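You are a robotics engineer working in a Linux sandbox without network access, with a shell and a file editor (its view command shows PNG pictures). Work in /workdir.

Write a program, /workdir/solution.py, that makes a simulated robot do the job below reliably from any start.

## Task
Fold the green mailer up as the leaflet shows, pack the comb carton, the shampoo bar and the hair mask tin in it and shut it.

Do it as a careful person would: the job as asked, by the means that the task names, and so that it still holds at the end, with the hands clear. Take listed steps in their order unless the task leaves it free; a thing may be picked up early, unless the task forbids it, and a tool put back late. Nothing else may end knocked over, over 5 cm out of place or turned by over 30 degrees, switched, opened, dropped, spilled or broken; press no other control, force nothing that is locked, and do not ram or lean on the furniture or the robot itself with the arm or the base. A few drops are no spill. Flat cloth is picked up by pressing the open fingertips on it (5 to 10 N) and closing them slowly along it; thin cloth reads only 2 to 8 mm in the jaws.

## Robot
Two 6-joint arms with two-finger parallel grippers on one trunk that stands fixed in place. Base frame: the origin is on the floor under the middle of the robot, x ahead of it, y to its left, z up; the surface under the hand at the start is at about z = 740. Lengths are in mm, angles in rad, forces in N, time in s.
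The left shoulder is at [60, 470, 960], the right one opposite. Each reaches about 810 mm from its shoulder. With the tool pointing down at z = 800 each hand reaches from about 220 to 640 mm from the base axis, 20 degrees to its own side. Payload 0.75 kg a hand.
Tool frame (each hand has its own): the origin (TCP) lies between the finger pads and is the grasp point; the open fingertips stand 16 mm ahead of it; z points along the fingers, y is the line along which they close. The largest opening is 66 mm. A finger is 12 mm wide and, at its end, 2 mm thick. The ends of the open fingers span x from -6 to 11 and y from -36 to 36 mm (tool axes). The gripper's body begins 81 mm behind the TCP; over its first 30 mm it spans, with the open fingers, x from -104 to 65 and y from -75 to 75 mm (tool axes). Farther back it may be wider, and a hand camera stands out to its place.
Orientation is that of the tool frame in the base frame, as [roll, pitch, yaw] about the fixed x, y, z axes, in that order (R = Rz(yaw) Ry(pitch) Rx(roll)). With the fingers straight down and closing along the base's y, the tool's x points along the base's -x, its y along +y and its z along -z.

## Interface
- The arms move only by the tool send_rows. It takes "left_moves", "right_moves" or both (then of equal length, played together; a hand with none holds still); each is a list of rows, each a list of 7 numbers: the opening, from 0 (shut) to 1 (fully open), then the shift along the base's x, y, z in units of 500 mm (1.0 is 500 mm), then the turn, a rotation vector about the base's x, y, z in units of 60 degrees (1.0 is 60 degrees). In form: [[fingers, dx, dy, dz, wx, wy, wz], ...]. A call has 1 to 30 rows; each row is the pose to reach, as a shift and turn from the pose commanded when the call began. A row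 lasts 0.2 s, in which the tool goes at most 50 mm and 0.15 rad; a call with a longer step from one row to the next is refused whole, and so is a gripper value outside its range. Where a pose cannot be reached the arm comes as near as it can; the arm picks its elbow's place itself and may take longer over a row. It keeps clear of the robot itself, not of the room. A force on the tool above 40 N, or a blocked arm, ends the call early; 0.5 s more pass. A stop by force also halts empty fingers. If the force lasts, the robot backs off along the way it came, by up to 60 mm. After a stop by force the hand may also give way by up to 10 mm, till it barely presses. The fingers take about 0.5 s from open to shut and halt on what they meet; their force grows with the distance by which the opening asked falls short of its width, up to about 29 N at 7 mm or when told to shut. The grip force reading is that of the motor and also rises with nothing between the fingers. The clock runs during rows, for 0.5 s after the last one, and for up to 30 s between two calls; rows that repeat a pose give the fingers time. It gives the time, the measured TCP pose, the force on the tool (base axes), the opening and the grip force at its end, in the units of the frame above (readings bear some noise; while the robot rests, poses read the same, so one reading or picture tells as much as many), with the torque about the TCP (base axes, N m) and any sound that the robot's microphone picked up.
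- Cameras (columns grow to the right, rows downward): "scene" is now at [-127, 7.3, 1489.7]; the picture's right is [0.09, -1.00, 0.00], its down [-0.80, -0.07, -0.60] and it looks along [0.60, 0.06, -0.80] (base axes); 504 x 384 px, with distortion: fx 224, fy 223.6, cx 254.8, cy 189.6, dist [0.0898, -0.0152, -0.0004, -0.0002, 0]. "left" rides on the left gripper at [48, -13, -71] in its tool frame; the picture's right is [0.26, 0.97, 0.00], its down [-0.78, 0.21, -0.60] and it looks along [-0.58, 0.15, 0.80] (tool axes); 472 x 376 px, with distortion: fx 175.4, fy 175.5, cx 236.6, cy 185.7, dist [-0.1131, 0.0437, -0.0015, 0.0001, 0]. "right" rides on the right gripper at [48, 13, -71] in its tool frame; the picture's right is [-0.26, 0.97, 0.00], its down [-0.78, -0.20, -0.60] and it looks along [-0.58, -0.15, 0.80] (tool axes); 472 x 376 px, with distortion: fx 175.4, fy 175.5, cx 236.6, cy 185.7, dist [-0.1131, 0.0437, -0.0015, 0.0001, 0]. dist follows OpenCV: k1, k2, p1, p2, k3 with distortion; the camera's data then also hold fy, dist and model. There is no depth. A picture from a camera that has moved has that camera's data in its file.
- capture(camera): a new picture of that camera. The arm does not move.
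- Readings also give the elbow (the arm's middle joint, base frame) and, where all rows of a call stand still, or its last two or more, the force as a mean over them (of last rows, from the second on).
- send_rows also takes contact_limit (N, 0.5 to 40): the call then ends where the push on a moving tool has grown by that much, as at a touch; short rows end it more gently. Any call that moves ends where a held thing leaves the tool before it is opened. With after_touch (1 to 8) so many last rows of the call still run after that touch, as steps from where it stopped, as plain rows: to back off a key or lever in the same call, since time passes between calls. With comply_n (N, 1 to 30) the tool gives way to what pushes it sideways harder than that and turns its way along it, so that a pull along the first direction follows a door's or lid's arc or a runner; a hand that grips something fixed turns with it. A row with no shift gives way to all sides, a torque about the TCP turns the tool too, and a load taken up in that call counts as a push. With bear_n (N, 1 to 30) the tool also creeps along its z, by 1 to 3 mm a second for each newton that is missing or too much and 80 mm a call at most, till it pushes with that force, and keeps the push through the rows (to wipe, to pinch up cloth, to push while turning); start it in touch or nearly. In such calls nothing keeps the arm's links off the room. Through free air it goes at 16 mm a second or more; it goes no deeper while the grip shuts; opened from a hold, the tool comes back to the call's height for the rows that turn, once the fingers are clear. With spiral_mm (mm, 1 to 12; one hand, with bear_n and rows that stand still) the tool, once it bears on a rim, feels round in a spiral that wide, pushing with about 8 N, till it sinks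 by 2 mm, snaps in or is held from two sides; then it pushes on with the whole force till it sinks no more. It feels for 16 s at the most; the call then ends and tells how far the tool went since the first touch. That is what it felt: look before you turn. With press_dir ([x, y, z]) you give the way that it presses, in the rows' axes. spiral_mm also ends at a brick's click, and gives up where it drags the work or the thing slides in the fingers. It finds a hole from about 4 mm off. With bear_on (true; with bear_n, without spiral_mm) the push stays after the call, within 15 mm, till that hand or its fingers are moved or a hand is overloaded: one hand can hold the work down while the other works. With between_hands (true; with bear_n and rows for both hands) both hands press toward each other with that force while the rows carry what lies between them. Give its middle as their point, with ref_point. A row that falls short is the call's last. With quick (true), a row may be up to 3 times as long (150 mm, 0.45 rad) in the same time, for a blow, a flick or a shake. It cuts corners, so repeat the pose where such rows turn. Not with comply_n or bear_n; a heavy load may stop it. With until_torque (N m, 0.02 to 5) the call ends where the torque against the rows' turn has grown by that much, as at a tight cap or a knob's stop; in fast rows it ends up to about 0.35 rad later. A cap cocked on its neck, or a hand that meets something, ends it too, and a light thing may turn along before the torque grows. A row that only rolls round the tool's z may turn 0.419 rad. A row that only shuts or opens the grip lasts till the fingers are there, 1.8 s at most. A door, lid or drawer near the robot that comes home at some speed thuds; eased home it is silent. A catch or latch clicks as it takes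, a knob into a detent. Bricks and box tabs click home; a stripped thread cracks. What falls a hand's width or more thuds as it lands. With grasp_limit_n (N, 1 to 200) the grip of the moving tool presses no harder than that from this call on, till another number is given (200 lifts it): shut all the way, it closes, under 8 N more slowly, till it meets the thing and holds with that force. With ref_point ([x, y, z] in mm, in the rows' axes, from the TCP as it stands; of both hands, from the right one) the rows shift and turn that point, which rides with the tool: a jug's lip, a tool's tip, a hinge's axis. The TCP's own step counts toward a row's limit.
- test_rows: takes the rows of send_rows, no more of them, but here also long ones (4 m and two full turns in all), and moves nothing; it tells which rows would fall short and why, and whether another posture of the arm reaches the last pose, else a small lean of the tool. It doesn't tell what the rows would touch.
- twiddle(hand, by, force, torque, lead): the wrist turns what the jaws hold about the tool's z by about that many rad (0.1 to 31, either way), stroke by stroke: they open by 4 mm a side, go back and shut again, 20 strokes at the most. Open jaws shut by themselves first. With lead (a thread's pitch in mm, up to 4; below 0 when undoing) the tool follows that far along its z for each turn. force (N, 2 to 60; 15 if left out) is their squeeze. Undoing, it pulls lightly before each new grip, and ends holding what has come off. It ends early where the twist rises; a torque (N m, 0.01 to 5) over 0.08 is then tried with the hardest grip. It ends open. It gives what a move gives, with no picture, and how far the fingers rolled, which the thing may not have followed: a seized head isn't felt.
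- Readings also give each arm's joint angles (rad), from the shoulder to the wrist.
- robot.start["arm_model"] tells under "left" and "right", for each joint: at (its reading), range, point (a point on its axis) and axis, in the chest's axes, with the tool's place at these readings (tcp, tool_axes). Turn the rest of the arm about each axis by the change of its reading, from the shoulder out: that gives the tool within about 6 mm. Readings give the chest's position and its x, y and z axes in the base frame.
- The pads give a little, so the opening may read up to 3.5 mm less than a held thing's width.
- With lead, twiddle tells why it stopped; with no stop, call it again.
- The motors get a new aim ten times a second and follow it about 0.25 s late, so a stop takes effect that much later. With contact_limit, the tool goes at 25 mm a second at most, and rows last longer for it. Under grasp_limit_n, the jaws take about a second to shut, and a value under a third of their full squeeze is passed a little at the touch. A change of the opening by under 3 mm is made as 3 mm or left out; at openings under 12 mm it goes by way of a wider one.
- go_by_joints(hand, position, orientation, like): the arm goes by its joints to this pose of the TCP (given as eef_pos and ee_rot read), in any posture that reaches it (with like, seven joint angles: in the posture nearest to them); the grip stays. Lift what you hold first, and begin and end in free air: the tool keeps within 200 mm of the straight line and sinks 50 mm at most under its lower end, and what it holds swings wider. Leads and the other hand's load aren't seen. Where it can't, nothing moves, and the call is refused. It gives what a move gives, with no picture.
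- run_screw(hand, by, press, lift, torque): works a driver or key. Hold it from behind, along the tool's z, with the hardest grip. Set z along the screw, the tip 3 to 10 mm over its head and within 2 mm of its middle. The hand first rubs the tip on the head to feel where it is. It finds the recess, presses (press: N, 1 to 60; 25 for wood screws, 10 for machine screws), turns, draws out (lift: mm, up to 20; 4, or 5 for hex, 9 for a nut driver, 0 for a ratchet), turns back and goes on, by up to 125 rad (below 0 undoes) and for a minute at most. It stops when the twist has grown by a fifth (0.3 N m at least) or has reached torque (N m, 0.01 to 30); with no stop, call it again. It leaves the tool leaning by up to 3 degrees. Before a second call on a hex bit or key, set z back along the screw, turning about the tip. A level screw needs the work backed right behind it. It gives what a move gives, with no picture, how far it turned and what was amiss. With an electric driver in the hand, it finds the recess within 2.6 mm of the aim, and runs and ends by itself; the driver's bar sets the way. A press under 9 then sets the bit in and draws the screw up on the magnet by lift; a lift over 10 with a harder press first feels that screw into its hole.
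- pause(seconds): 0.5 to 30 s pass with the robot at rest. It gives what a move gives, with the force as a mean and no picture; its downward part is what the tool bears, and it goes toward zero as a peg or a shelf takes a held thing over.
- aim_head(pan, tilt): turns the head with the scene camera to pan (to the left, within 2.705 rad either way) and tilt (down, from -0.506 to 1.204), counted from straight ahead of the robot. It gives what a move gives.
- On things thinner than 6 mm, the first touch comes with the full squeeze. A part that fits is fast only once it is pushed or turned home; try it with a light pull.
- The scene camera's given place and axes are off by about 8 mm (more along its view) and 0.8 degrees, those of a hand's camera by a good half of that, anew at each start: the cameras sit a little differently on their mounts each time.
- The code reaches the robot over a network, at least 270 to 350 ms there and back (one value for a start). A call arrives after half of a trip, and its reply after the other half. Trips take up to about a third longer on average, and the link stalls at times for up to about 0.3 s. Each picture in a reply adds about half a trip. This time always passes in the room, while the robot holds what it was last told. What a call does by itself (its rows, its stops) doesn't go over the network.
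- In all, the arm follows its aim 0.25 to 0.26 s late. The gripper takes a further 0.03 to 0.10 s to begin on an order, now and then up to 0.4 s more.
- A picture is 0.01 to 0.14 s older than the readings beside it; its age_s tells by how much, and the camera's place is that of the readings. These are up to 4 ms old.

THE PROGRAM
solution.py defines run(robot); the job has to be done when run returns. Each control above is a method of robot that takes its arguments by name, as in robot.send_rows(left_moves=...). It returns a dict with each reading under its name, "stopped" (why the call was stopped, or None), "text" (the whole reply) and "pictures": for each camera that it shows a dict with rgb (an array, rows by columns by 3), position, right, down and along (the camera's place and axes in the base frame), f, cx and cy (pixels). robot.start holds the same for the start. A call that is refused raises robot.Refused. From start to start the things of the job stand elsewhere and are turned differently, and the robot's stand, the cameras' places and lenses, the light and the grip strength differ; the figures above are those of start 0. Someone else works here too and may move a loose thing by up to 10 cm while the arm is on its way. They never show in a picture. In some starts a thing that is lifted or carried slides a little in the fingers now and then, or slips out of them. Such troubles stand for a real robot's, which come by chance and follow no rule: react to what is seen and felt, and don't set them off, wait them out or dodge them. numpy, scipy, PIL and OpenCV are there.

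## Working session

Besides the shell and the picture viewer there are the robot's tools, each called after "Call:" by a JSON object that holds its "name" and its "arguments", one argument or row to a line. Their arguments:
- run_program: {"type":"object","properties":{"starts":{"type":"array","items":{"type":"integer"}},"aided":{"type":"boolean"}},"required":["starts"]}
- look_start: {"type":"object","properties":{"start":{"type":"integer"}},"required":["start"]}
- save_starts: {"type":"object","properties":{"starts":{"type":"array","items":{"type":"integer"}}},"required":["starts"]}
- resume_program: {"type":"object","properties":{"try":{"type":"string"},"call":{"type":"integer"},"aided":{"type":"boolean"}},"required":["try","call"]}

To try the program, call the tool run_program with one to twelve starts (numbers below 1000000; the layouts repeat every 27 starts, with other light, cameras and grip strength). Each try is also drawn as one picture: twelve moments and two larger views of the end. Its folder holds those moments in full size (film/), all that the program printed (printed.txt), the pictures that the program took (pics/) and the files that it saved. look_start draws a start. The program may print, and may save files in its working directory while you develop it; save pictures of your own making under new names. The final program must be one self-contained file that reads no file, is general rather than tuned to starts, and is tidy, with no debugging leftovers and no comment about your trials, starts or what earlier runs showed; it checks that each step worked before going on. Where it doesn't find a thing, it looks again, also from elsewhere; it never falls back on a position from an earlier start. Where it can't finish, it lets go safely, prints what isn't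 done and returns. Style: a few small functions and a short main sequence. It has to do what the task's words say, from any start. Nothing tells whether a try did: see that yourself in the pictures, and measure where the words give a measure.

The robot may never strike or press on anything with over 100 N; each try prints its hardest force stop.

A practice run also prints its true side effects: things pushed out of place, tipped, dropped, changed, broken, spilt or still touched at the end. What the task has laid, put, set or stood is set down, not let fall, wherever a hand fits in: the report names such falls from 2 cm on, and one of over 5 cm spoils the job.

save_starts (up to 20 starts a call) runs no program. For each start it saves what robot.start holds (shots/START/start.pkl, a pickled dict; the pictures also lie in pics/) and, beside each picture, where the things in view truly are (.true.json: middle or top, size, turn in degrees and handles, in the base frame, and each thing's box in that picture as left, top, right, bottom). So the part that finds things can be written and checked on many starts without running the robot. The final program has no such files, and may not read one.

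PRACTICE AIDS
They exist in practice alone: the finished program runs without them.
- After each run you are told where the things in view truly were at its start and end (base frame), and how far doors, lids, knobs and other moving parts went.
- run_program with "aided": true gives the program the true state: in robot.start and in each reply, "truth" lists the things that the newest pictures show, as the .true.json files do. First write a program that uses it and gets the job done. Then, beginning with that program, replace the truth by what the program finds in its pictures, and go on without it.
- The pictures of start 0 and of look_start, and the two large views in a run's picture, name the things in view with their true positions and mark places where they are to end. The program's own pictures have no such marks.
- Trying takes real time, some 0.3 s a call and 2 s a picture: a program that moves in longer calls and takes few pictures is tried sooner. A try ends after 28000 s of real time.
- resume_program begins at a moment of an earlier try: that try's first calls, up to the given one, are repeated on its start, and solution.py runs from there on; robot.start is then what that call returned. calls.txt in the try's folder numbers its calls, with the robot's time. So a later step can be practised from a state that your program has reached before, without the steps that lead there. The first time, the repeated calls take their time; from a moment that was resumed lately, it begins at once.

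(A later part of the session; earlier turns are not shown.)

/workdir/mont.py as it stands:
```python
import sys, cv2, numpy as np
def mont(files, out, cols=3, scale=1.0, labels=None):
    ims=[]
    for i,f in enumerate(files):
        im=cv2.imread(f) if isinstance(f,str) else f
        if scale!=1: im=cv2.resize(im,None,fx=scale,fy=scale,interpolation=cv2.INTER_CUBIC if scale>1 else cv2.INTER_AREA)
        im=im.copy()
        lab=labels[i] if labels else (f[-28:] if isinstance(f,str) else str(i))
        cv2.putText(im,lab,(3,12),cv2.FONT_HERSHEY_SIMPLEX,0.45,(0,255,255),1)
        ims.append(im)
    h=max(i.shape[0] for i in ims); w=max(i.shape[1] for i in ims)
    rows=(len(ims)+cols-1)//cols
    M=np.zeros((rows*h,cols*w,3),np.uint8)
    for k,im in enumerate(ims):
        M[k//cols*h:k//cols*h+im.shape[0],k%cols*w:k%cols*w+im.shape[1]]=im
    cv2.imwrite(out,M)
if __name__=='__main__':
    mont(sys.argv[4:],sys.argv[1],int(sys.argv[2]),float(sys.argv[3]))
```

Call:
{"name": "run_program", "arguments": {
  "starts": [300,301,302,303,304,305,306,307,308,309]
}}

```text
start 300: the program ran to its end; ended at 908 s after 291 calls; force stops 0; side effects: none; picture: runs/107_start300/film.png
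truly, at the start (base frame, mm): green mailer middle [343.0, -99.0, 741.0], turned -106.0 degrees; comb carton middle [564.0, 165.0, 748.0], turned 141.0 degrees; green mailer inside top [347.0, -101.0, 743.0], turned -106.0 degrees; shampoo bar middle [303.0, 251.0, 750.0], turned -176.0 degrees; hair mask tin middle [441.0, 270.0, 749.0], turned -106.0 degrees; green mailer front wall middle [253.0, -73.0, 741.0], turned to 0.0 degrees (shut 90.0, open 0.0); green mailer back wall middle [434.0, -126.0, 741.0], turned to -0.0 degrees (shut 90.0, open 0.0); green mailer left outer wall middle [379.0, 24.0, 741.0], turned to -0.0 degrees (shut 90.0, open 0.0); green mailer left front ear middle [286.0, 38.0, 741.0], turned to -0.0 degrees (shut 90.0, open 0.0); green mailer left back ear middle [465.0, -14.0, 741.0], turned to 0.0 degrees (shut 90.0, open 0.0); green mailer right outer wall middle [307.0, -223.0, 741.0], turned to -0.0 degrees (shut 90.0, open 0.0); green mailer left wall top middle [390.0, 62.0, 741.0], turned to 0.0 degrees (shut 90.0, open 0.0); green mailer right front ear middle [221.0, -185.0, 741.0], turned to -0.0 degrees (shut 90.0, open 0.0); green mailer right back ear middle [400.0, -237.0, 741.0], turned to 0.0 degrees (shut 90.0, open 0.0); green mailer right wall top middle [296.0, -261.0, 741.0], turned to 0.0 degrees (shut 90.0, open 0.0); green mailer left inner wall middle [401.0, 98.0, 741.0], turned to 0.0 degrees (shut 90.0, open 0.0)
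truly, at the end (base frame, mm): green mailer right wall top middle [414.0, -110.0, 812.0], turned to 91.9 degrees (shut 90.0, open 0.0); green mailer right outer wall middle [414.0, -113.0, 777.0], turned to 89.6 degrees (shut 90.0, open 0.0); green mailer right inner wall middle [413.0, -106.0, 777.0], turned to 87.5 degrees (shut 90.0, open 0.0); green mailer left wall top middle [408.0, 71.0, 813.0], turned to 90.2 degrees (shut 90.0, open 0.0); green mailer left outer wall middle [408.0, 74.0, 777.0], turned to 89.6 degrees (shut 90.0, open 0.0); green mailer left inner wall middle [408.0, 67.0, 778.0], turned to 89.2 degrees (shut 90.0, open 0.0); green mailer lid middle [411.0, -19.0, 810.0], turned to 91.2 degrees (shut 90.0, open 0.0); green mailer front wall middle [351.0, -21.0, 777.0], turned to 89.3 degrees (shut 90.0, open 0.0)
truly, parts that move: green mailer front wall turns from 90 (shut) to 0 (open) degrees: 0 at the start, 0 to 157.9 on the way, 89.3 at the end; green mailer back wall turns from 90 (shut) to 0 (open) degrees: -0 at the start, -0.5 to 92.4 on the way, 91.1 at the end; green mailer left outer wall turns from 90 (shut) to 0 (open) degrees: -0 at the start, -0 to 90.3 on the way, 89.6 at the end; green mailer left front ear turns from 90 (shut) to 0 (open) degrees: -0 at the start, -65.7 to 122.4 on the way, 89.5 at the end; green mailer left back ear turns from 90 (shut) to 0 (open) degrees: 0 at the start, 0 to 106.9 on the way, 89.5 at the end; green mailer right outer wall turns from 90 (shut) to 0 (open) degrees: -0 at the start, -0.1 to 90.3 on the way, 89.6 at the end; green mailer left wall top turns from 90 (shut) to 0 (open) degrees: 0 at the start, 0 to 97.4 on the way, 90.2 at the end; green mailer right front ear turns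 from 90 (shut) to 0 (open) degrees: -0 at the start, -65.7 to 123.4 on the way, 89.5 at the end
The mailer is folded, packed and shut.

start 301: the program ran to its end; ended at 1062 s after 340 calls; force stops 0; side effects: none; picture: runs/107_start301/film.png
truly, at the start (base frame, mm): green mailer middle [336.0, -100.0, 741.0], turned -71.0 degrees; comb carton middle [579.0, 148.0, 748.0], turned -115.0 degrees; green mailer inside top [340.0, -98.0, 743.0], turned -71.0 degrees; shampoo bar middle [340.0, 215.0, 750.0], turned 106.0 degrees; hair mask tin middle [505.0, 260.0, 749.0], turned 81.0 degrees; green mailer left inner wall middle [269.0, 95.0, 741.0], turned to 0.0 degrees (shut 90.0, open 0.0); green mailer left wall top middle [281.0, 59.0, 741.0], turned to 0.0 degrees (shut 90.0, open 0.0); green mailer front wall middle [247.0, -131.0, 741.0], turned to 0.0 degrees (shut 90.0, open 0.0); green mailer left back ear middle [386.0, 41.0, 741.0], turned to 0.0 degrees (shut 90.0, open 0.0); green mailer left outer wall middle [294.0, 22.0, 741.0], turned to -0.0 degrees (shut 90.0, open 0.0); green mailer left front ear middle [210.0, -20.0, 741.0], turned to -0.0 degrees (shut 90.0, open 0.0); green mailer right front ear middle [287.0, -240.0, 741.0], turned to -0.0 degrees (shut 90.0, open 0.0); green mailer left lid wing middle [478.0, 64.0, 741.0], turned to 0.0 degrees (shut 90.0, open 0.0); green mailer back wall middle [426.0, -69.0, 741.0], turned to -0.0 degrees (shut 90.0, open 0.0); green mailer right outer wall middle [379.0, -222.0, 741.0], turned to -0.0 degrees (shut 90.0, open 0.0); green mailer right wall top middle [391.0, -258.0, 741.0], turned to 0.0 degrees (shut 90.0, open 0.0)
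truly, at the end (base frame, mm): green mailer middle [474.0, -18.0, 741.0], turned -78.0 degrees; green mailer right lid wing middle [485.0, -95.0, 824.0], turned to 98.3 degrees (shut 90.0, open 0.0); green mailer left wall top middle [456.0, 71.0, 813.0], turned to 86.3 degrees (shut 90.0, open 0.0); green mailer tuck flap middle [409.0, -31.0, 867.0], turned to 53.5 degrees (shut 90.0, open 0.0); green mailer left lid wing middle [454.0, 58.0, 824.0], turned to 98.7 degrees (shut 90.0, open 0.0); green mailer right inner wall middle [491.0, -102.0, 777.0], turned to 88.8 degrees (shut 90.0, open 0.0); green mailer left outer wall middle [455.0, 74.0, 777.0], turned to 89.6 degrees (shut 90.0, open 0.0); green mailer front wall middle [417.0, -29.0, 777.0], turned to 90.9 degrees (shut 90.0, open 0.0); green mailer lid middle [484.0, -16.0, 845.0], turned to 54.3 degrees (shut 90.0, open 0.0)
truly, parts that move: green mailer left inner wall turns from 90 (shut) to 0 (open) degrees: 0 at the start, 0 to 107.3 on the way, 93.1 at the end; green mailer left wall top turns from 90 (shut) to 0 (open) degrees: 0 at the start, 0 to 97.6 on the way, 86.3 at the end; green mailer front wall turns from 90 (shut) to 0 (open) degrees: 0 at the start, 0 to 159 on the way, 90.9 at the end; green mailer left back ear turns from 90 (shut) to 0 (open) degrees: 0 at the start, 0 to 102 on the way, 89.5 at the end; green mailer left outer wall turns from 90 (shut) to 0 (open) degrees: -0 at the start, -0 to 90.3 on the way, 89.6 at the end; green mailer left front ear turns from 90 (shut) to 0 (open) degrees: -0 at the start, -70.1 to 127.1 on the way, 89.5 at the end; green mailer right front ear turns from 90 (shut) to 0 (open) degrees: -0 at the start, -70.1 to 124.2 on the way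, 89.5 at the end; green mailer left lid wing turns from 90 (shut) to 0 (open) degrees: 0 at the start, 0 to 172 on the way, 98.7 at the end
Stopped: the lid does not stay shut. Not done: shutting the lid.

start 302: the program ran to its end; ended at 913 s after 292 calls; force stops 0; side effects: none; picture: runs/107_start302/film.png
truly, at the start (base frame, mm): green mailer middle [307.0, -153.0, 741.0], turned -118.0 degrees; comb carton middle [555.0, -45.0, 748.0], turned 176.0 degrees; green mailer inside top [311.0, -155.0, 743.0], turned -118.0 degrees; shampoo bar middle [333.0, 109.0, 750.0], turned 79.0 degrees; hair mask tin middle [502.0, 80.0, 749.0], turned 101.0 degrees; green mailer left inner wall middle [404.0, 29.0, 741.0], turned to 0.0 degrees (shut 90.0, open 0.0); green mailer left wall top middle [386.0, -5.0, 741.0], turned to 0.0 degrees (shut 90.0, open 0.0); green mailer back wall middle [391.0, -198.0, 741.0], turned to -0.0 degrees (shut 90.0, open 0.0); green mailer right back ear middle [335.0, -300.0, 741.0], turned to 0.0 degrees (shut 90.0, open 0.0); green mailer left outer wall middle [367.0, -39.0, 741.0], turned to -0.0 degrees (shut 90.0, open 0.0); green mailer lid middle [473.0, -241.0, 741.0], turned to -0.0 degrees (shut 90.0, open 0.0); green mailer left front ear middle [279.0, -7.0, 741.0], turned to -0.0 degrees (shut 90.0, open 0.0); green mailer right outer wall middle [247.0, -267.0, 741.0], turned to -0.0 degrees (shut 90.0, open 0.0); green mailer right lid wing middle [422.0, -337.0, 741.0], turned to 0.0 degrees (shut 90.0, open 0.0); green mailer left back ear middle [444.0, -94.0, 741.0], turned to 0.0 degrees (shut 90.0, open 0.0); green mailer right wall top middle [229.0, -302.0, 741.0], turned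 to 0.0 degrees (shut 90.0, open 0.0)
truly, at the end (base frame, mm): green mailer right wall top middle [424.0, -105.0, 813.0], turned to 89.6 degrees (shut 90.0, open 0.0); green mailer right outer wall middle [424.0, -109.0, 777.0], turned to 89.6 degrees (shut 90.0, open 0.0); green mailer right inner wall middle [423.0, -102.0, 778.0], turned to 89.8 degrees (shut 90.0, open 0.0); green mailer left wall top middle [417.0, 75.0, 812.0], turned to 91.5 degrees (shut 90.0, open 0.0); green mailer left outer wall middle [417.0, 78.0, 777.0], turned to 89.6 degrees (shut 90.0, open 0.0); green mailer left inner wall middle [417.0, 71.0, 777.0], turned to 87.9 degrees (shut 90.0, open 0.0); green mailer lid middle [420.0, -15.0, 810.0], turned to 91.3 degrees (shut 90.0, open 0.0); green mailer front wall middle [361.0, -18.0, 777.0], turned to 89.3 degrees (shut 90.0, open 0.0)
truly, parts that move: green mailer left inner wall turns from 90 (shut) to 0 (open) degrees: 0 at the start, 0 to 109.8 on the way, 87.9 at the end; green mailer left wall top turns from 90 (shut) to 0 (open) degrees: 0 at the start, 0 to 99.2 on the way, 91.5 at the end; green mailer back wall turns from 90 (shut) to 0 (open) degrees: -0 at the start, -0.5 to 92.3 on the way, 91 at the end; green mailer right back ear turns from 90 (shut) to 0 (open) degrees: 0 at the start, 0 to 159.7 on the way, 89.5 at the end; green mailer left outer wall turns from 90 (shut) to 0 (open) degrees: -0 at the start, -0 to 90.3 on the way, 89.6 at the end; green mailer lid turns from 90 (shut) to 0 (open) degrees: -0 at the start, -3.6 to 91.3 on the way, 91.3 at the end; green mailer left front ear turns from 90 (shut) to 0 (open) degrees: -0 at the start, -73 to 126.5 on the way, 89.5 at the end; green mailer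 right outer wall turns from 90 (shut) to 0 (open) degrees: -0 at the start, -0 to 90.3 on the way, 89.6 at the end
The mailer is folded, packed and shut.

start 303: the program ran to its end; ended at 965 s after 307 calls; force stops 0; side effects: none; picture: runs/107_start303/film.png
truly, at the start (base frame, mm): green mailer middle [330.0, -105.0, 741.0], turned -90.0 degrees; comb carton middle [405.0, 205.0, 748.0], turned -58.0 degrees; green mailer inside top [334.0, -105.0, 743.0], turned -90.0 degrees; shampoo bar middle [301.0, 189.0, 750.0], turned -109.0 degrees; hair mask tin middle [598.0, 231.0, 749.0], turned 55.0 degrees; green mailer back wall middle [425.0, -105.0, 741.0], turned to -0.0 degrees (shut 90.0, open 0.0); green mailer front wall middle [236.0, -105.0, 741.0], turned to 0.0 degrees (shut 90.0, open 0.0); green mailer left outer wall middle [331.0, 24.0, 741.0], turned to -0.0 degrees (shut 90.0, open 0.0); green mailer left back ear middle [424.0, 11.0, 741.0], turned to 0.0 degrees (shut 90.0, open 0.0); green mailer left front ear middle [238.0, 12.0, 741.0], turned to -0.0 degrees (shut 90.0, open 0.0); green mailer right outer wall middle [330.0, -234.0, 741.0], turned to -0.0 degrees (shut 90.0, open 0.0); green mailer left wall top middle [331.0, 63.0, 741.0], turned to 0.0 degrees (shut 90.0, open 0.0); green mailer right back ear middle [423.0, -222.0, 741.0], turned to 0.0 degrees (shut 90.0, open 0.0); green mailer right front ear middle [237.0, -221.0, 741.0], turned to -0.0 degrees (shut 90.0, open 0.0); green mailer lid middle [518.0, -106.0, 741.0], turned to -0.0 degrees (shut 90.0, open 0.0); green mailer right wall top middle [330.0, -273.0, 741.0], turned to 0.0 degrees (shut 90.0, open 0.0)
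truly, at the end (base frame, mm): green mailer right wall top middle [410.0, -105.0, 812.0], turned to 90.6 degrees (shut 90.0, open 0.0); green mailer right outer wall middle [410.0, -109.0, 777.0], turned to 89.6 degrees (shut 90.0, open 0.0); green mailer left wall top middle [399.0, 75.0, 812.0], turned to 91.9 degrees (shut 90.0, open 0.0); green mailer right inner wall middle [410.0, -102.0, 777.0], turned to 88.8 degrees (shut 90.0, open 0.0); green mailer left outer wall middle [399.0, 78.0, 777.0], turned to 89.6 degrees (shut 90.0, open 0.0); green mailer left inner wall middle [399.0, 71.0, 777.0], turned to 87.6 degrees (shut 90.0, open 0.0); green mailer lid middle [405.0, -15.0, 810.0], turned to 91.2 degrees (shut 90.0, open 0.0); green mailer front wall middle [345.0, -19.0, 777.0], turned to 89.3 degrees (shut 90.0, open 0.0)
truly, parts that move: green mailer back wall turns from 90 (shut) to 0 (open) degrees: -0 at the start, -0.5 to 92.3 on the way, 91.1 at the end; green mailer front wall turns from 90 (shut) to 0 (open) degrees: 0 at the start, 0 to 159.4 on the way, 89.3 at the end; green mailer left outer wall turns from 90 (shut) to 0 (open) degrees: -0 at the start, -0.1 to 90.3 on the way, 89.6 at the end; green mailer left back ear turns from 90 (shut) to 0 (open) degrees: 0 at the start, 0 to 108.7 on the way, 89.5 at the end; green mailer left front ear turns from 90 (shut) to 0 (open) degrees: -0 at the start, -71.3 to 126.7 on the way, 89.5 at the end; green mailer right outer wall turns from 90 (shut) to 0 (open) degrees: -0 at the start, -0 to 90.3 on the way, 89.6 at the end; green mailer left wall top turns from 90 (shut) to 0 (open) degrees: 0 at the start, 0 to 98 on the way, 91.9 at the end; green mailer right back ear turns from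 90 (shut) to 0 (open) degrees: 0 at the start, 0 to 159 on the way, 89.5 at the end
The mailer is folded, packed and shut.

start 304: the program ran to its end; ended at 894 s after 285 calls; force stops 1, the hardest at 46 N; side effects: none; picture: runs/107_start304/film.png
truly, at the start (base frame, mm): green mailer middle [299.0, -259.0, 741.0], turned -106.0 degrees; comb carton middle [603.0, -47.0, 748.0], turned 1.0 degrees; green mailer inside top [303.0, -260.0, 743.0], turned -106.0 degrees; shampoo bar middle [407.0, 65.0, 750.0], turned -90.0 degrees; hair mask tin middle [457.0, -37.0, 749.0], turned -37.0 degrees; green mailer left inner wall middle [356.0, -61.0, 741.0], turned to 0.0 degrees (shut 90.0, open 0.0); green mailer left wall top middle [345.0, -97.0, 741.0], turned to 0.0 degrees (shut 90.0, open 0.0); green mailer left outer wall middle [335.0, -135.0, 741.0], turned to -0.0 degrees (shut 90.0, open 0.0); green mailer back wall middle [390.0, -285.0, 741.0], turned to -0.0 degrees (shut 90.0, open 0.0); green mailer left front ear middle [242.0, -121.0, 741.0], turned to -0.0 degrees (shut 90.0, open 0.0); green mailer lid middle [479.0, -311.0, 741.0], turned to -0.0 degrees (shut 90.0, open 0.0); green mailer right back ear middle [356.0, -396.0, 741.0], turned to 0.0 degrees (shut 90.0, open 0.0); green mailer left back ear middle [421.0, -173.0, 741.0], turned to 0.0 degrees (shut 90.0, open 0.0); green mailer right lid wing middle [449.0, -415.0, 741.0], turned to 0.0 degrees (shut 90.0, open 0.0); green mailer right outer wall middle [263.0, -383.0, 741.0], turned to -0.0 degrees (shut 90.0, open 0.0); green mailer left lid wing middle [509.0, -206.0, 741.0], turned to 0.0 degrees (shut 90.0, open 0.0)
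truly, at the end (base frame, mm): green mailer right wall top middle [421.0, -103.0, 812.0], turned to 90.9 degrees (shut 90.0, open 0.0); green mailer right outer wall middle [421.0, -106.0, 777.0], turned to 89.6 degrees (shut 90.0, open 0.0); green mailer left wall top middle [419.0, 77.0, 812.0], turned to 92.5 degrees (shut 90.0, open 0.0); green mailer right inner wall middle [421.0, -99.0, 777.0], turned to 88.5 degrees (shut 90.0, open 0.0); green mailer left outer wall middle [419.0, 81.0, 777.0], turned to 89.6 degrees (shut 90.0, open 0.0); green mailer left inner wall middle [419.0, 73.0, 777.0], turned to 86.9 degrees (shut 90.0, open 0.0); green mailer lid middle [420.0, -13.0, 810.0], turned to 91.2 degrees (shut 90.0, open 0.0); green mailer front wall middle [361.0, -14.0, 777.0], turned to 89.3 degrees (shut 90.0, open 0.0)
truly, parts that move: green mailer left inner wall turns from 90 (shut) to 0 (open) degrees: 0 at the start, 0 to 110.7 on the way, 86.9 at the end; green mailer left wall top turns from 90 (shut) to 0 (open) degrees: 0 at the start, 0 to 98.2 on the way, 92.5 at the end; green mailer left outer wall turns from 90 (shut) to 0 (open) degrees: -0 at the start, -0 to 90.4 on the way, 89.6 at the end; green mailer back wall turns from 90 (shut) to 0 (open) degrees: -0 at the start, -0.6 to 92.3 on the way, 91.1 at the end; green mailer left front ear turns from 90 (shut) to 0 (open) degrees: -0 at the start, -68.7 to 122.6 on the way, 89.5 at the end; green mailer lid turns from 90 (shut) to 0 (open) degrees: -0 at the start, -3.7 to 91.2 on the way, 91.2 at the end; green mailer right back ear turns from 90 (shut) to 0 (open) degrees: 0 at the start, 0 to 156.8 on the way, 89.5 at the end; green mailer left back ear turns from 90 (shut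) to 0 (open) degrees: 0 at the start, 0 to 109.6 on the way, 89.5 at the end
The mailer is folded, packed and shut.

start 305: the program ran to its end; ended at 960 s after 322 calls; force stops 0; side effects: none; picture: runs/107_start305/film.png
truly, at the start (base frame, mm): green mailer middle [353.0, -99.0, 741.0], turned -116.0 degrees; comb carton middle [586.0, 181.0, 748.0], turned -138.0 degrees; green mailer inside top [357.0, -101.0, 743.0], turned -116.0 degrees; shampoo bar middle [316.0, 224.0, 750.0], turned 36.0 degrees; hair mask tin middle [472.0, 226.0, 749.0], turned 7.0 degrees; green mailer front wall middle [269.0, -57.0, 741.0], turned to 0.0 degrees (shut 90.0, open 0.0); green mailer right front ear middle [218.0, -162.0, 741.0], turned to -0.0 degrees (shut 90.0, open 0.0); green mailer left front ear middle [322.0, 46.0, 741.0], turned to -0.0 degrees (shut 90.0, open 0.0); green mailer left inner wall middle [445.0, 85.0, 741.0], turned to 0.0 degrees (shut 90.0, open 0.0); green mailer right outer wall middle [296.0, -215.0, 741.0], turned to -0.0 degrees (shut 90.0, open 0.0); green mailer left outer wall middle [411.0, 16.0, 741.0], turned to -0.0 degrees (shut 90.0, open 0.0); green mailer back wall middle [438.0, -141.0, 741.0], turned to -0.0 degrees (shut 90.0, open 0.0); green mailer right wall top middle [278.0, -249.0, 741.0], turned to 0.0 degrees (shut 90.0, open 0.0); green mailer left wall top middle [428.0, 51.0, 741.0], turned to 0.0 degrees (shut 90.0, open 0.0); green mailer right back ear middle [385.0, -245.0, 741.0], turned to 0.0 degrees (shut 90.0, open 0.0); green mailer right inner wall middle [261.0, -284.0, 741.0], turned to 0.0 degrees (shut 90.0, open 0.0)
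truly, at the end (base frame, mm): green mailer right wall top middle [435.0, -100.0, 812.0], turned to 91.0 degrees (shut 90.0, open 0.0); green mailer left wall top middle [421.0, 80.0, 812.0], turned to 90.5 degrees (shut 90.0, open 0.0); green mailer right outer wall middle [435.0, -104.0, 777.0], turned to 89.6 degrees (shut 90.0, open 0.0); green mailer right inner wall middle [435.0, -97.0, 777.0], turned to 88.4 degrees (shut 90.0, open 0.0); green mailer left outer wall middle [420.0, 83.0, 777.0], turned to 89.6 degrees (shut 90.0, open 0.0); green mailer lid middle [428.0, -10.0, 810.0], turned to 91.2 degrees (shut 90.0, open 0.0); green mailer front wall middle [369.0, -15.0, 777.0], turned to 89.3 degrees (shut 90.0, open 0.0)
truly, parts that move: green mailer front wall turns from 90 (shut) to 0 (open) degrees: 0 at the start, 0 to 158.8 on the way, 89.3 at the end; green mailer right front ear turns from 90 (shut) to 0 (open) degrees: -0 at the start, -69.3 to 122.3 on the way, 89.5 at the end; green mailer left front ear turns from 90 (shut) to 0 (open) degrees: -0 at the start, -69.3 to 128.2 on the way, 89.5 at the end; green mailer left inner wall turns from 90 (shut) to 0 (open) degrees: 0 at the start, 0 to 109.6 on the way, 89 at the end; green mailer right outer wall turns from 90 (shut) to 0 (open) degrees: -0 at the start, -0 to 90.3 on the way, 89.6 at the end; green mailer left outer wall turns from 90 (shut) to 0 (open) degrees: -0 at the start, -0 to 90.3 on the way, 89.6 at the end; green mailer back wall turns from 90 (shut) to 0 (open) degrees: -0 at the start, -0.5 to 92.4 on the way, 91.1 at the end; green mailer right wall top turns from 90 (shut) to 0 (open) degrees: 0 at the start, 0 to 97.5 on the way, 91 at the end
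The mailer is folded, packed and shut.

start 306: the program ran to its end; ended at 965 s after 314 calls; force stops 0; side effects: none; picture: runs/107_start306/film.png
truly, at the start (base frame, mm): green mailer middle [345.0, -78.0, 741.0], turned -98.0 degrees; comb carton middle [568.0, 249.0, 748.0], turned 157.0 degrees; green mailer inside top [349.0, -79.0, 743.0], turned -98.0 degrees; shampoo bar middle [432.0, 245.0, 750.0], turned 174.0 degrees; hair mask tin middle [485.0, 117.0, 749.0], turned -18.0 degrees; green mailer back wall middle [439.0, -91.0, 741.0], turned to -0.0 degrees (shut 90.0, open 0.0); green mailer front wall middle [252.0, -65.0, 741.0], turned to 0.0 degrees (shut 90.0, open 0.0); green mailer right outer wall middle [327.0, -206.0, 741.0], turned to -0.0 degrees (shut 90.0, open 0.0); green mailer right back ear middle [421.0, -206.0, 741.0], turned to 0.0 degrees (shut 90.0, open 0.0); green mailer right front ear middle [236.0, -180.0, 741.0], turned to -0.0 degrees (shut 90.0, open 0.0); green mailer left outer wall middle [363.0, 50.0, 741.0], turned to -0.0 degrees (shut 90.0, open 0.0); green mailer right wall top middle [322.0, -244.0, 741.0], turned to 0.0 degrees (shut 90.0, open 0.0); green mailer left back ear middle [453.0, 24.0, 741.0], turned to 0.0 degrees (shut 90.0, open 0.0); green mailer left inner wall middle [374.0, 126.0, 741.0], turned to 0.0 degrees (shut 90.0, open 0.0); green mailer left front ear middle [269.0, 50.0, 741.0], turned to -0.0 degrees (shut 90.0, open 0.0); green mailer left wall top middle [368.0, 88.0, 741.0], turned to 0.0 degrees (shut 90.0, open 0.0)
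truly, at the end (base frame, mm): green mailer right wall top middle [415.0, -105.0, 812.0], turned to 91.9 degrees (shut 90.0, open 0.0); green mailer right outer wall middle [415.0, -109.0, 777.0], turned to 89.6 degrees (shut 90.0, open 0.0); green mailer left wall top middle [415.0, 75.0, 812.0], turned to 90.4 degrees (shut 90.0, open 0.0); green mailer right inner wall middle [415.0, -102.0, 777.0], turned to 87.5 degrees (shut 90.0, open 0.0); green mailer left outer wall middle [415.0, 78.0, 777.0], turned to 89.6 degrees (shut 90.0, open 0.0); green mailer left inner wall middle [415.0, 71.0, 777.0], turned to 89.0 degrees (shut 90.0, open 0.0); green mailer lid middle [415.0, -15.0, 810.0], turned to 91.2 degrees (shut 90.0, open 0.0); green mailer front wall middle [356.0, -15.0, 777.0], turned to 89.3 degrees (shut 90.0, open 0.0)
truly, parts that move: green mailer back wall turns from 90 (shut) to 0 (open) degrees: -0 at the start, -0.5 to 92.4 on the way, 91.1 at the end; green mailer front wall turns from 90 (shut) to 0 (open) degrees: 0 at the start, 0 to 159.6 on the way, 89.3 at the end; green mailer right outer wall turns from 90 (shut) to 0 (open) degrees: -0 at the start, -0 to 90.3 on the way, 89.6 at the end; green mailer right back ear turns from 90 (shut) to 0 (open) degrees: 0 at the start, 0 to 160.1 on the way, 89.5 at the end; green mailer right front ear turns from 90 (shut) to 0 (open) degrees: -0 at the start, -72 to 123.9 on the way, 89.5 at the end; green mailer left outer wall turns from 90 (shut) to 0 (open) degrees: -0 at the start, -0 to 90.3 on the way, 89.6 at the end; green mailer right wall top turns from 90 (shut) to 0 (open) degrees: 0 at the start, 0 to 96 on the way, 91.9 at the end; green mailer left back ear turns from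 90 (shut) to 0 (open) degrees: 0 at the start, 0 to 106.4 on the way, 89.5 at the end
The mailer is folded, packed and shut.

start 307: the program ran to its end; ended at 994 s after 321 calls; force stops 0; side effects: none; picture: runs/107_start307/film.png
truly, at the start (base frame, mm): green mailer middle [327.0, -95.0, 741.0], turned -52.0 degrees; comb carton middle [444.0, 229.0, 748.0], turned -83.0 degrees; green mailer inside top [330.0, -92.0, 743.0], turned -52.0 degrees; shampoo bar middle [557.0, 222.0, 750.0], turned -52.0 degrees; hair mask tin middle [345.0, 185.0, 749.0], turned 160.0 degrees; green mailer left lid wing middle [408.0, 106.0, 741.0], turned to 0.0 degrees (shut 90.0, open 0.0); green mailer left back ear middle [329.0, 54.0, 741.0], turned to 0.0 degrees (shut 90.0, open 0.0); green mailer left outer wall middle [248.0, 7.0, 741.0], turned to -0.0 degrees (shut 90.0, open 0.0); green mailer front wall middle [253.0, -153.0, 741.0], turned to 0.0 degrees (shut 90.0, open 0.0); green mailer left front ear middle [182.0, -61.0, 741.0], turned to -0.0 degrees (shut 90.0, open 0.0); green mailer back wall middle [402.0, -37.0, 741.0], turned to -0.0 degrees (shut 90.0, open 0.0); green mailer left wall top middle [224.0, 37.0, 741.0], turned to 0.0 degrees (shut 90.0, open 0.0); green mailer left inner wall middle [200.0, 67.0, 741.0], turned to 0.0 degrees (shut 90.0, open 0.0); green mailer right outer wall middle [407.0, -196.0, 741.0], turned to -0.0 degrees (shut 90.0, open 0.0); green mailer right front ear middle [326.0, -244.0, 741.0], turned to -0.0 degrees (shut 90.0, open 0.0); green mailer right back ear middle [472.0, -129.0, 741.0], turned to 0.0 degrees (shut 90.0, open 0.0)
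truly, at the end (base frame, mm): green mailer right wall top middle [428.0, -105.0, 813.0], turned to 88.7 degrees (shut 90.0, open 0.0); green mailer right outer wall middle [428.0, -109.0, 777.0], turned to 89.6 degrees (shut 90.0, open 0.0); green mailer right inner wall middle [427.0, -101.0, 778.0], turned to 90.7 degrees (shut 90.0, open 0.0); green mailer left wall top middle [416.0, 75.0, 812.0], turned to 91.6 degrees (shut 90.0, open 0.0); green mailer left outer wall middle [415.0, 78.0, 777.0], turned to 89.6 degrees (shut 90.0, open 0.0); green mailer left inner wall middle [416.0, 71.0, 777.0], turned to 87.8 degrees (shut 90.0, open 0.0); green mailer lid middle [422.0, -15.0, 810.0], turned to 91.3 degrees (shut 90.0, open 0.0); green mailer front wall middle [362.0, -19.0, 777.0], turned to 89.3 degrees (shut 90.0, open 0.0)
truly, parts that move: green mailer left lid wing turns from 90 (shut) to 0 (open) degrees: 0 at the start, 0 to 172 on the way, 98.7 at the end; green mailer left back ear turns from 90 (shut) to 0 (open) degrees: 0 at the start, 0 to 104.9 on the way, 89.5 at the end; green mailer left outer wall turns from 90 (shut) to 0 (open) degrees: -0 at the start, -0 to 90.3 on the way, 89.6 at the end; green mailer front wall turns from 90 (shut) to 0 (open) degrees: 0 at the start, 0 to 159.5 on the way, 89.3 at the end; green mailer left front ear turns from 90 (shut) to 0 (open) degrees: -0 at the start, -71.6 to 121.7 on the way, 89.5 at the end; green mailer back wall turns from 90 (shut) to 0 (open) degrees: -0 at the start, -0.5 to 92.3 on the way, 91 at the end; green mailer left wall top turns from 90 (shut) to 0 (open) degrees: 0 at the start, 0 to 98.1 on the way, 91.6 at the end; green mailer left inner wall turns from 90 (shut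) to 0 (open) degrees: 0 at the start, 0 to 99.6 on the way, 87.8 at the end
The mailer is folded, packed and shut.

start 308: the program ran to its end; ended at 939 s after 313 calls; force stops 0; side effects: none; picture: runs/107_start308/film.png
truly, at the start (base frame, mm): green mailer middle [388.0, -117.0, 741.0], turned -119.0 degrees; comb carton middle [605.0, 161.0, 748.0], turned -67.0 degrees; green mailer inside top [391.0, -119.0, 743.0], turned -119.0 degrees; shampoo bar middle [366.0, 145.0, 750.0], turned -83.0 degrees; hair mask tin middle [497.0, 172.0, 749.0], turned 87.0 degrees; green mailer front wall middle [305.0, -71.0, 741.0], turned to 0.0 degrees (shut 90.0, open 0.0); green mailer right front ear middle [250.0, -174.0, 741.0], turned to -0.0 degrees (shut 90.0, open 0.0); green mailer left front ear middle [362.0, 30.0, 741.0], turned to -0.0 degrees (shut 90.0, open 0.0); green mailer right outer wall middle [326.0, -230.0, 741.0], turned to -0.0 degrees (shut 90.0, open 0.0); green mailer left outer wall middle [450.0, -3.0, 741.0], turned to -0.0 degrees (shut 90.0, open 0.0); green mailer back wall middle [471.0, -162.0, 741.0], turned to -0.0 degrees (shut 90.0, open 0.0); green mailer right wall top middle [307.0, -264.0, 741.0], turned to 0.0 degrees (shut 90.0, open 0.0); green mailer left wall top middle [468.0, 31.0, 741.0], turned to 0.0 degrees (shut 90.0, open 0.0); green mailer right back ear middle [414.0, -263.0, 741.0], turned to 0.0 degrees (shut 90.0, open 0.0); green mailer left back ear middle [525.0, -59.0, 741.0], turned to 0.0 degrees (shut 90.0, open 0.0); green mailer right inner wall middle [289.0, -297.0, 741.0], turned to 0.0 degrees (shut 90.0, open 0.0)
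truly, at the end (base frame, mm): green mailer right wall top middle [417.0, -106.0, 812.0], turned to 91.0 degrees (shut 90.0, open 0.0); green mailer right outer wall middle [418.0, -110.0, 777.0], turned to 89.6 degrees (shut 90.0, open 0.0); green mailer right inner wall middle [417.0, -103.0, 777.0], turned to 88.4 degrees (shut 90.0, open 0.0); green mailer left wall top middle [411.0, 74.0, 813.0], turned to 89.5 degrees (shut 90.0, open 0.0); green mailer left outer wall middle [411.0, 77.0, 777.0], turned to 89.6 degrees (shut 90.0, open 0.0); green mailer left inner wall middle [411.0, 70.0, 778.0], turned to 90.0 degrees (shut 90.0, open 0.0); green mailer lid middle [415.0, -16.0, 810.0], turned to 91.2 degrees (shut 90.0, open 0.0); green mailer front wall middle [355.0, -18.0, 777.0], turned to 89.3 degrees (shut 90.0, open 0.0)
truly, parts that move: green mailer front wall turns from 90 (shut) to 0 (open) degrees: 0 at the start, 0 to 158.6 on the way, 89.3 at the end; green mailer right front ear turns from 90 (shut) to 0 (open) degrees: -0 at the start, -68.6 to 123.6 on the way, 89.5 at the end; green mailer left front ear turns from 90 (shut) to 0 (open) degrees: -0 at the start, -68.6 to 122.3 on the way, 89.5 at the end; green mailer right outer wall turns from 90 (shut) to 0 (open) degrees: -0 at the start, -0.2 to 90.3 on the way, 89.6 at the end; green mailer left outer wall turns from 90 (shut) to 0 (open) degrees: -0 at the start, -0 to 90.3 on the way, 89.6 at the end; green mailer back wall turns from 90 (shut) to 0 (open) degrees: -0 at the start, -0.5 to 92.3 on the way, 91.1 at the end; green mailer right wall top turns from 90 (shut) to 0 (open) degrees: 0 at the start, 0 to 97.5 on the way, 91 at the end; green mailer left wall top turns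 from 90 (shut) to 0 (open) degrees: 0 at the start, 0 to 90.4 on the way, 89.5 at the end
The mailer is folded, packed and shut.

start 309: the program ran to its end; ended at 952 s after 313 calls; force stops 0; side effects: none; picture: runs/107_start309/film.png
truly, at the start (base frame, mm): green mailer middle [357.0, -156.0, 741.0], turned -117.0 degrees; comb carton middle [441.0, 167.0, 748.0], turned -130.0 degrees; green mailer inside top [361.0, -158.0, 743.0], turned -117.0 degrees; shampoo bar middle [594.0, 53.0, 750.0], turned -111.0 degrees; hair mask tin middle [321.0, 94.0, 749.0], turned -115.0 degrees; green mailer back wall middle [442.0, -200.0, 741.0], turned to -0.0 degrees (shut 90.0, open 0.0); green mailer right outer wall middle [298.0, -271.0, 741.0], turned to -0.0 degrees (shut 90.0, open 0.0); green mailer right back ear middle [387.0, -303.0, 741.0], turned to 0.0 degrees (shut 90.0, open 0.0); green mailer right wall top middle [281.0, -306.0, 741.0], turned to 0.0 degrees (shut 90.0, open 0.0); green mailer front wall middle [274.0, -113.0, 741.0], turned to 0.0 degrees (shut 90.0, open 0.0); green mailer left front ear middle [328.0, -10.0, 741.0], turned to -0.0 degrees (shut 90.0, open 0.0); green mailer right front ear middle [221.0, -217.0, 741.0], turned to -0.0 degrees (shut 90.0, open 0.0); green mailer left inner wall middle [452.0, 27.0, 741.0], turned to 0.0 degrees (shut 90.0, open 0.0); green mailer right inner wall middle [263.0, -340.0, 741.0], turned to 0.0 degrees (shut 90.0, open 0.0); green mailer lid middle [524.0, -242.0, 741.0], turned to -0.0 degrees (shut 90.0, open 0.0); green mailer left wall top middle [434.0, -7.0, 741.0], turned to 0.0 degrees (shut 90.0, open 0.0)
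truly, at the end (base frame, mm): green mailer right wall top middle [423.0, -104.0, 812.0], turned to 91.8 degrees (shut 90.0, open 0.0); green mailer right outer wall middle [423.0, -107.0, 777.0], turned to 89.6 degrees (shut 90.0, open 0.0); green mailer left wall top middle [415.0, 76.0, 812.0], turned to 93.4 degrees (shut 90.0, open 0.0); green mailer right inner wall middle [423.0, -100.0, 777.0], turned to 87.6 degrees (shut 90.0, open 0.0); green mailer left outer wall middle [414.0, 80.0, 777.0], turned to 89.6 degrees (shut 90.0, open 0.0); green mailer left inner wall middle [415.0, 73.0, 777.0], turned to 86.0 degrees (shut 90.0, open 0.0); green mailer lid middle [419.0, -14.0, 810.0], turned to 91.2 degrees (shut 90.0, open 0.0); green mailer front wall middle [360.0, -17.0, 777.0], turned to 89.3 degrees (shut 90.0, open 0.0)
truly, parts that move: green mailer back wall turns from 90 (shut) to 0 (open) degrees: -0 at the start, -0.6 to 92.3 on the way, 91.1 at the end; green mailer right outer wall turns from 90 (shut) to 0 (open) degrees: -0 at the start, -0.1 to 90.3 on the way, 89.6 at the end; green mailer right back ear turns from 90 (shut) to 0 (open) degrees: 0 at the start, 0 to 159.6 on the way, 89.5 at the end; green mailer right wall top turns from 90 (shut) to 0 (open) degrees: 0 at the start, 0 to 95.9 on the way, 91.8 at the end; green mailer front wall turns from 90 (shut) to 0 (open) degrees: 0 at the start, 0 to 159.2 on the way, 89.3 at the end; green mailer left front ear turns from 90 (shut) to 0 (open) degrees: -0 at the start, -70.5 to 127.5 on the way, 89.5 at the end; green mailer right front ear turns from 90 (shut) to 0 (open) degrees: -0 at the start, -70.5 to 123.3 on the way, 89.5 at the end; green mailer left inner wall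 turns from 90 (shut) to 0 (open) degrees: 0 at the start, 0 to 103.3 on the way, 86 at the end
The mailer is folded, packed and shut.
```

View /workdir/runs/107_start301/film.png

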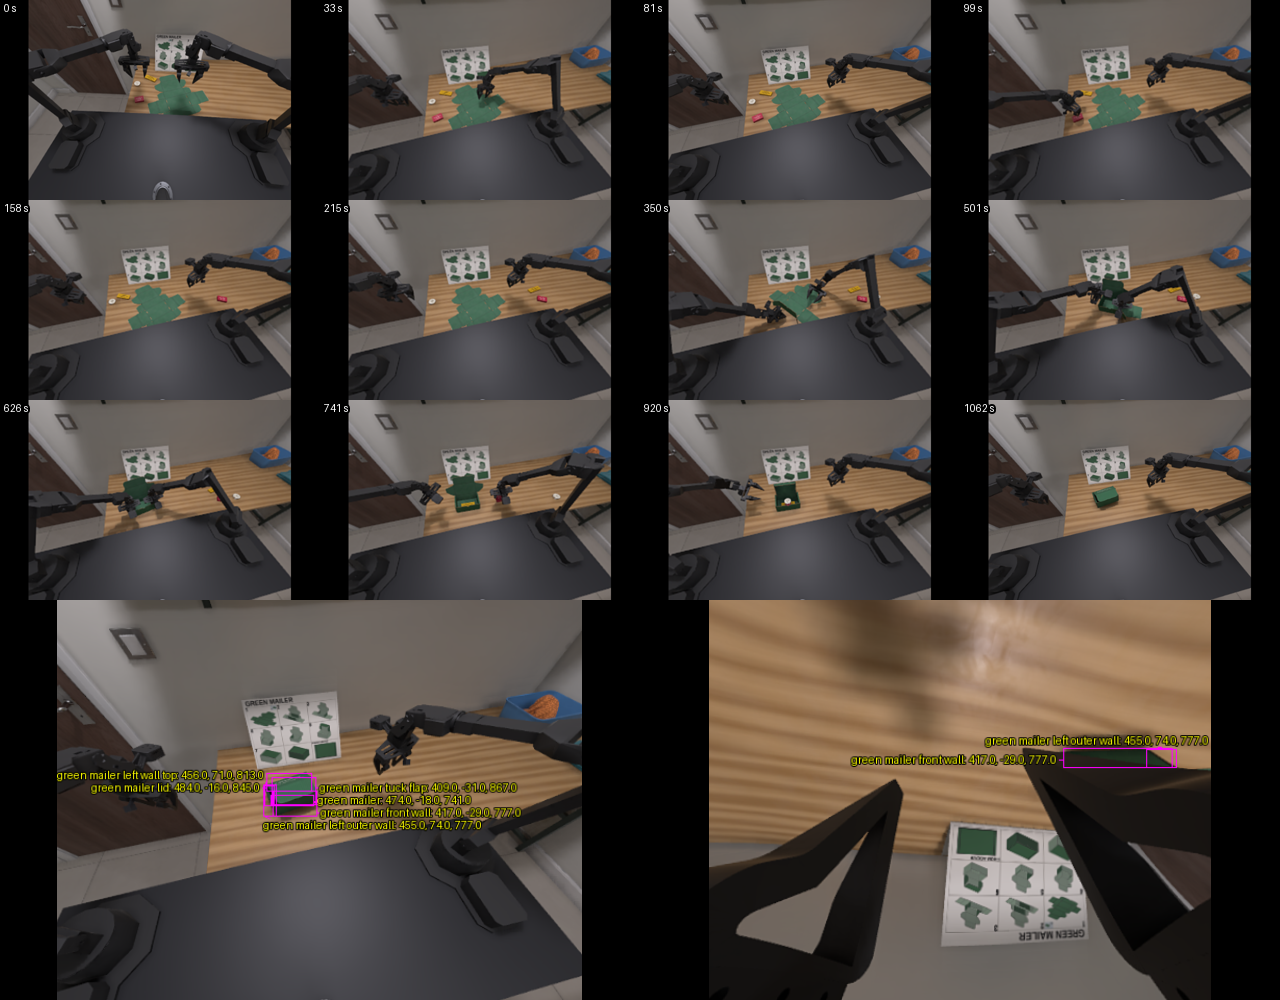

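```bash
cd /workdir; ls runs/107_start301; tail -75 runs/107_start301/calls.txt | cut -c1-170; ls runs/107_start301/pics | grep png | tail -30
```

```text
calls.txt
film
film.png
pics
printed.txt
solution.py
265 774.3 s send_rows
266 774.7 s capture
267 775.2 s capture
268 778.5 s send_rows
269 781.1 s send_rows
270 782.8 s send_rows
271 789.8 s send_rows
272 796.7 s send_rows
273 803.5 s send_rows
274 806.8 s send_rows
275 807.3 s capture
276 807.8 s capture
277 811.3 s send_rows
278 818.2 s send_rows
279 819.2 s send_rows
280 822.5 s send_rows
281 829.5 s send_rows
282 833.9 s send_rows
283 841.4 s send_rows
284 847.9 s send_rows
285 854.8 s send_rows
286 856.9 s send_rows
287 864.0 s send_rows
288 871.0 s send_rows
289 877.9 s send_rows
290 884.0 s send_rows
291 884.3 s capture
292 884.9 s capture
293 888.4 s send_rows
294 895.2 s send_rows
295 896.4 s send_rows
296 903.6 s send_rows
297 905.7 s send_rows
298 912.8 s send_rows
299 919.7 s send_rows
300 926.5 s send_rows
301 931.4 s send_rows
302 931.8 s capture
303 932.3 s capture
304 938.7 s send_rows
305 945.9 s send_rows
306 948.3 s send_rows
307 949.4 s go_by_joints
308 950.6 s go_by_joints
309 957.5 s send_rows
310 964.4 s send_rows
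311 970.1 s send_rows
312 970.4 s capture
313 971.0 s capture
314 973.6 s send_rows
315 974.0 s capture
316 974.5 s capture
317 980.4 s send_rows
318 987.8 s send_rows
319 994.7 s send_rows
320 1001.5 s send_rows
321 1006.6 s send_rows
322 1007.0 s capture
323 1007.5 s capture
324 1010.1 s send_rows
325 1010.7 s capture
326 1011.2 s capture
327 1017.7 s send_rows
328 1025.2 s send_rows
329 1032.1 s send_rows
330 1039.0 s send_rows
331 1044.2 s send_rows
332 1044.6 s capture
333 1045.2 s capture
334 1047.0 s send_rows
335 1047.5 s capture
336 1048.1 s capture
337 1055.6 s send_rows
338 1058.2 s send_rows
339 1061.7 s send_rows
276_right.png
279_left.png
280_right.png
284_right.png
290_left.png
291_right.png
297_right.png
303_left.png
304_right.png
310_right.png
315_left.png
316_right.png
325_left.png
326_right.png
343_left.png
344_right.png
355_left.png
356_right.png
366_left.png
367_right.png
369_left.png
370_right.png
376_left.png
377_right.png
379_left.png
380_right.png
387_left.png
388_right.png
390_left.png
391_right.png
```

```bash
cd /workdir; P=runs/107_start301/pics; python3 mont.py v/a.png 4 1 $P/343_left.png $P/344_right.png $P/355_left.png $P/356_right.png $P/366_left.png $P/367_right.png $P/369_left.png $P/370_right.png $P/379_left.png $P/380_right.png $P/390_left.png $P/391_right.png; ls runs/107_start301/film; for s in 300 302 303 304 305 306 307 308 309; do tail -16 runs/107_start$s/calls.txt | awk '{printf "%s ", substr($4,1,2)}'; echo; done
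```

```text
00_0s.png
01_33s.png
02_81s.png
03_99s.png
04_158s.png
05_215s.png
06_350s.png
07_501s.png
08_626s.png
09_741s.png
10_920s.png
11_1062s.png
se se se se se se ca ca se se se se se ca ca se 
se se se se se se ca ca se se se se se ca ca se 
se se se ca ca se se se se se ca ca se ca ca se 
se se se ca ca se se se se se ca ca se ca ca se 
se se se ca ca se se go go se se se se ca ca se 
se se se se se se ca ca se se se se se ca ca se 
se ca ca se se go go se go go se se se ca ca se 
se se se se se se ca ca se se se se se ca ca se 
se se se se se se ca ca se se se se se ca ca se 
```

View /workdir/v/a.png

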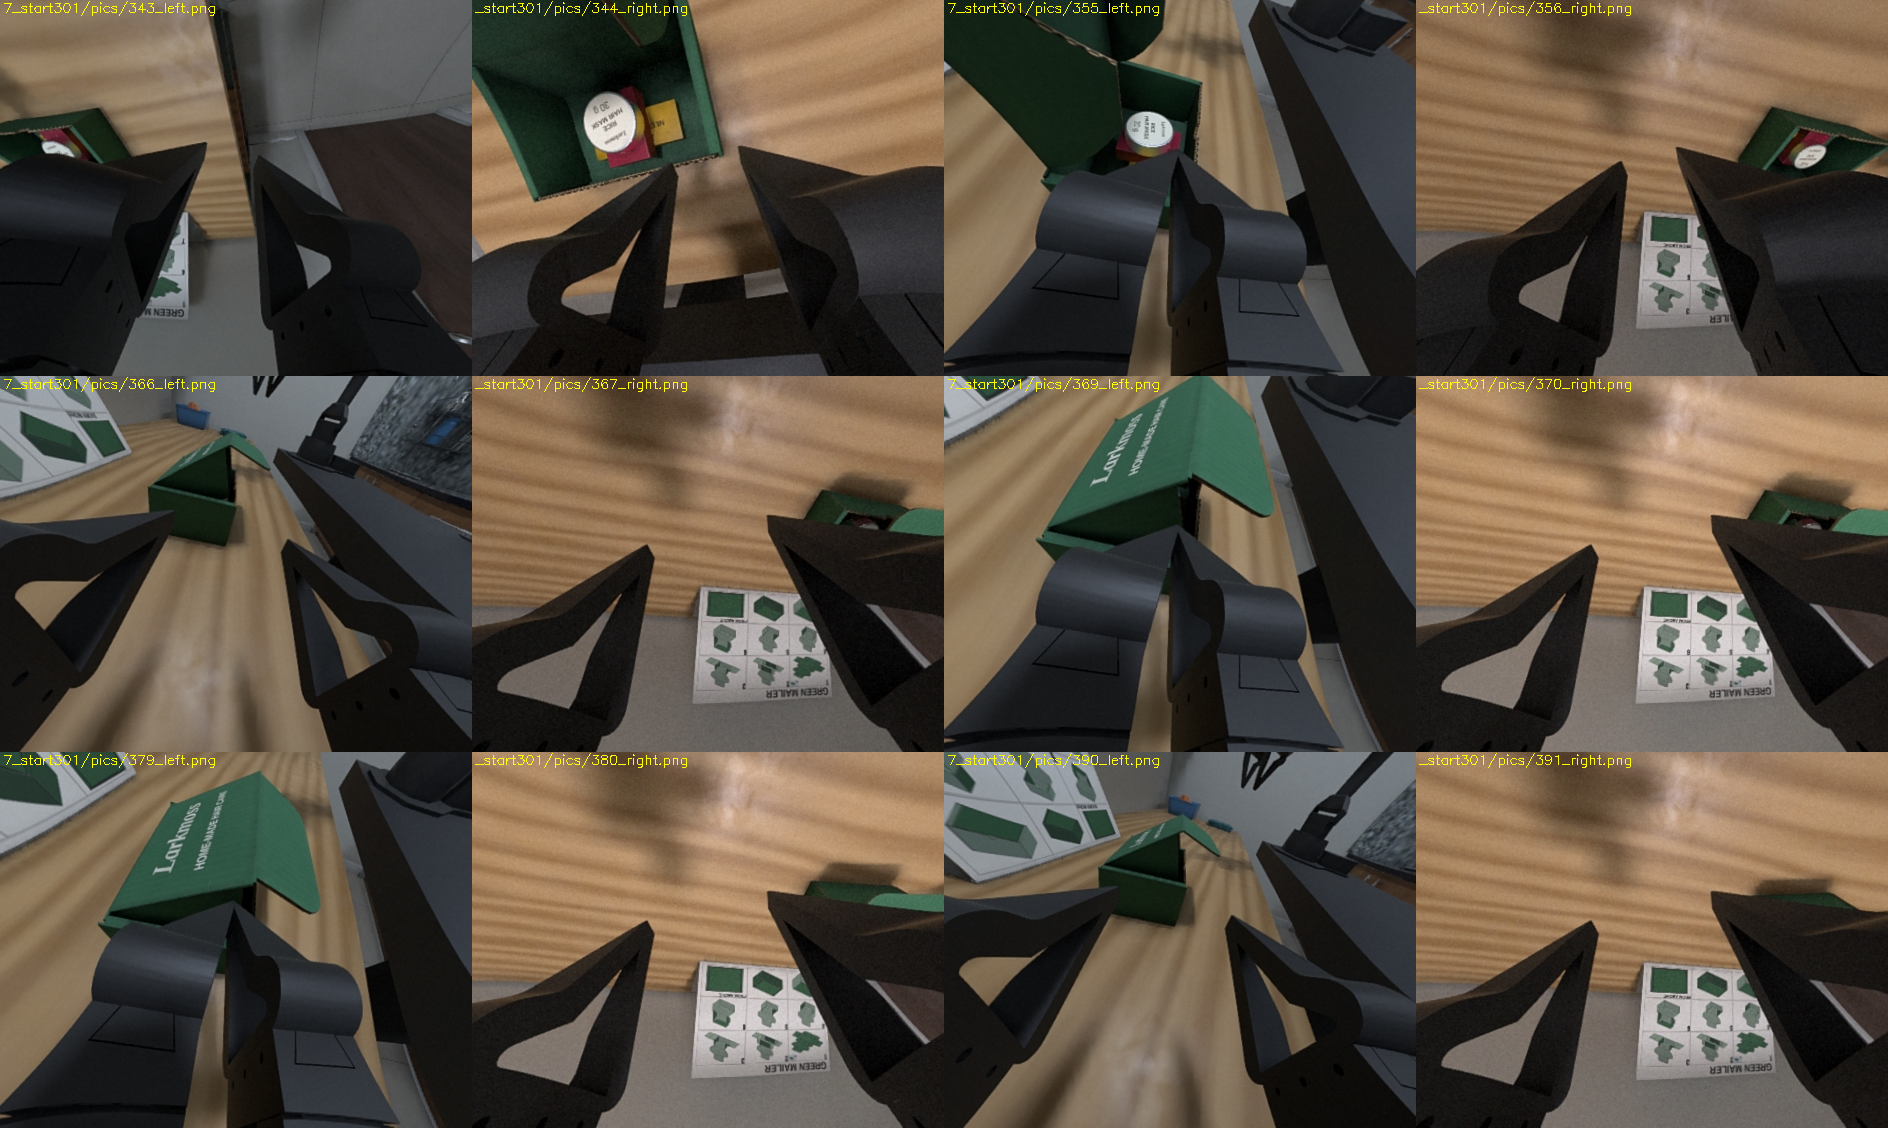

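```bash
cd /workdir; cat > peek.py <<'E'
def run(robot):
    s=robot.start
    print([l for l in s['text'].split('\n') if not l.startswith(('left_j','right_j','left_el','right_el','chest','head','left_ft','right_ft','left joints','right joints'))])
    T={}
    for c in ('scene','left','right'):
        for t in robot.capture(camera=c).get('truth') or []: T[t['name'].replace('green mailer ','')]=t
    print({k:(t.get('now') if 'now' in t else (t['centre'],t['yaw'],t['tilt'])) for k,t in T.items() if k in ('green mailer','lid','tuck flap','front wall','back wall','left lid wing','right lid wing','hair mask tin','shampoo bar','comb carton')})
E
cp peek.py solution.py
```

```text
(no output)
```

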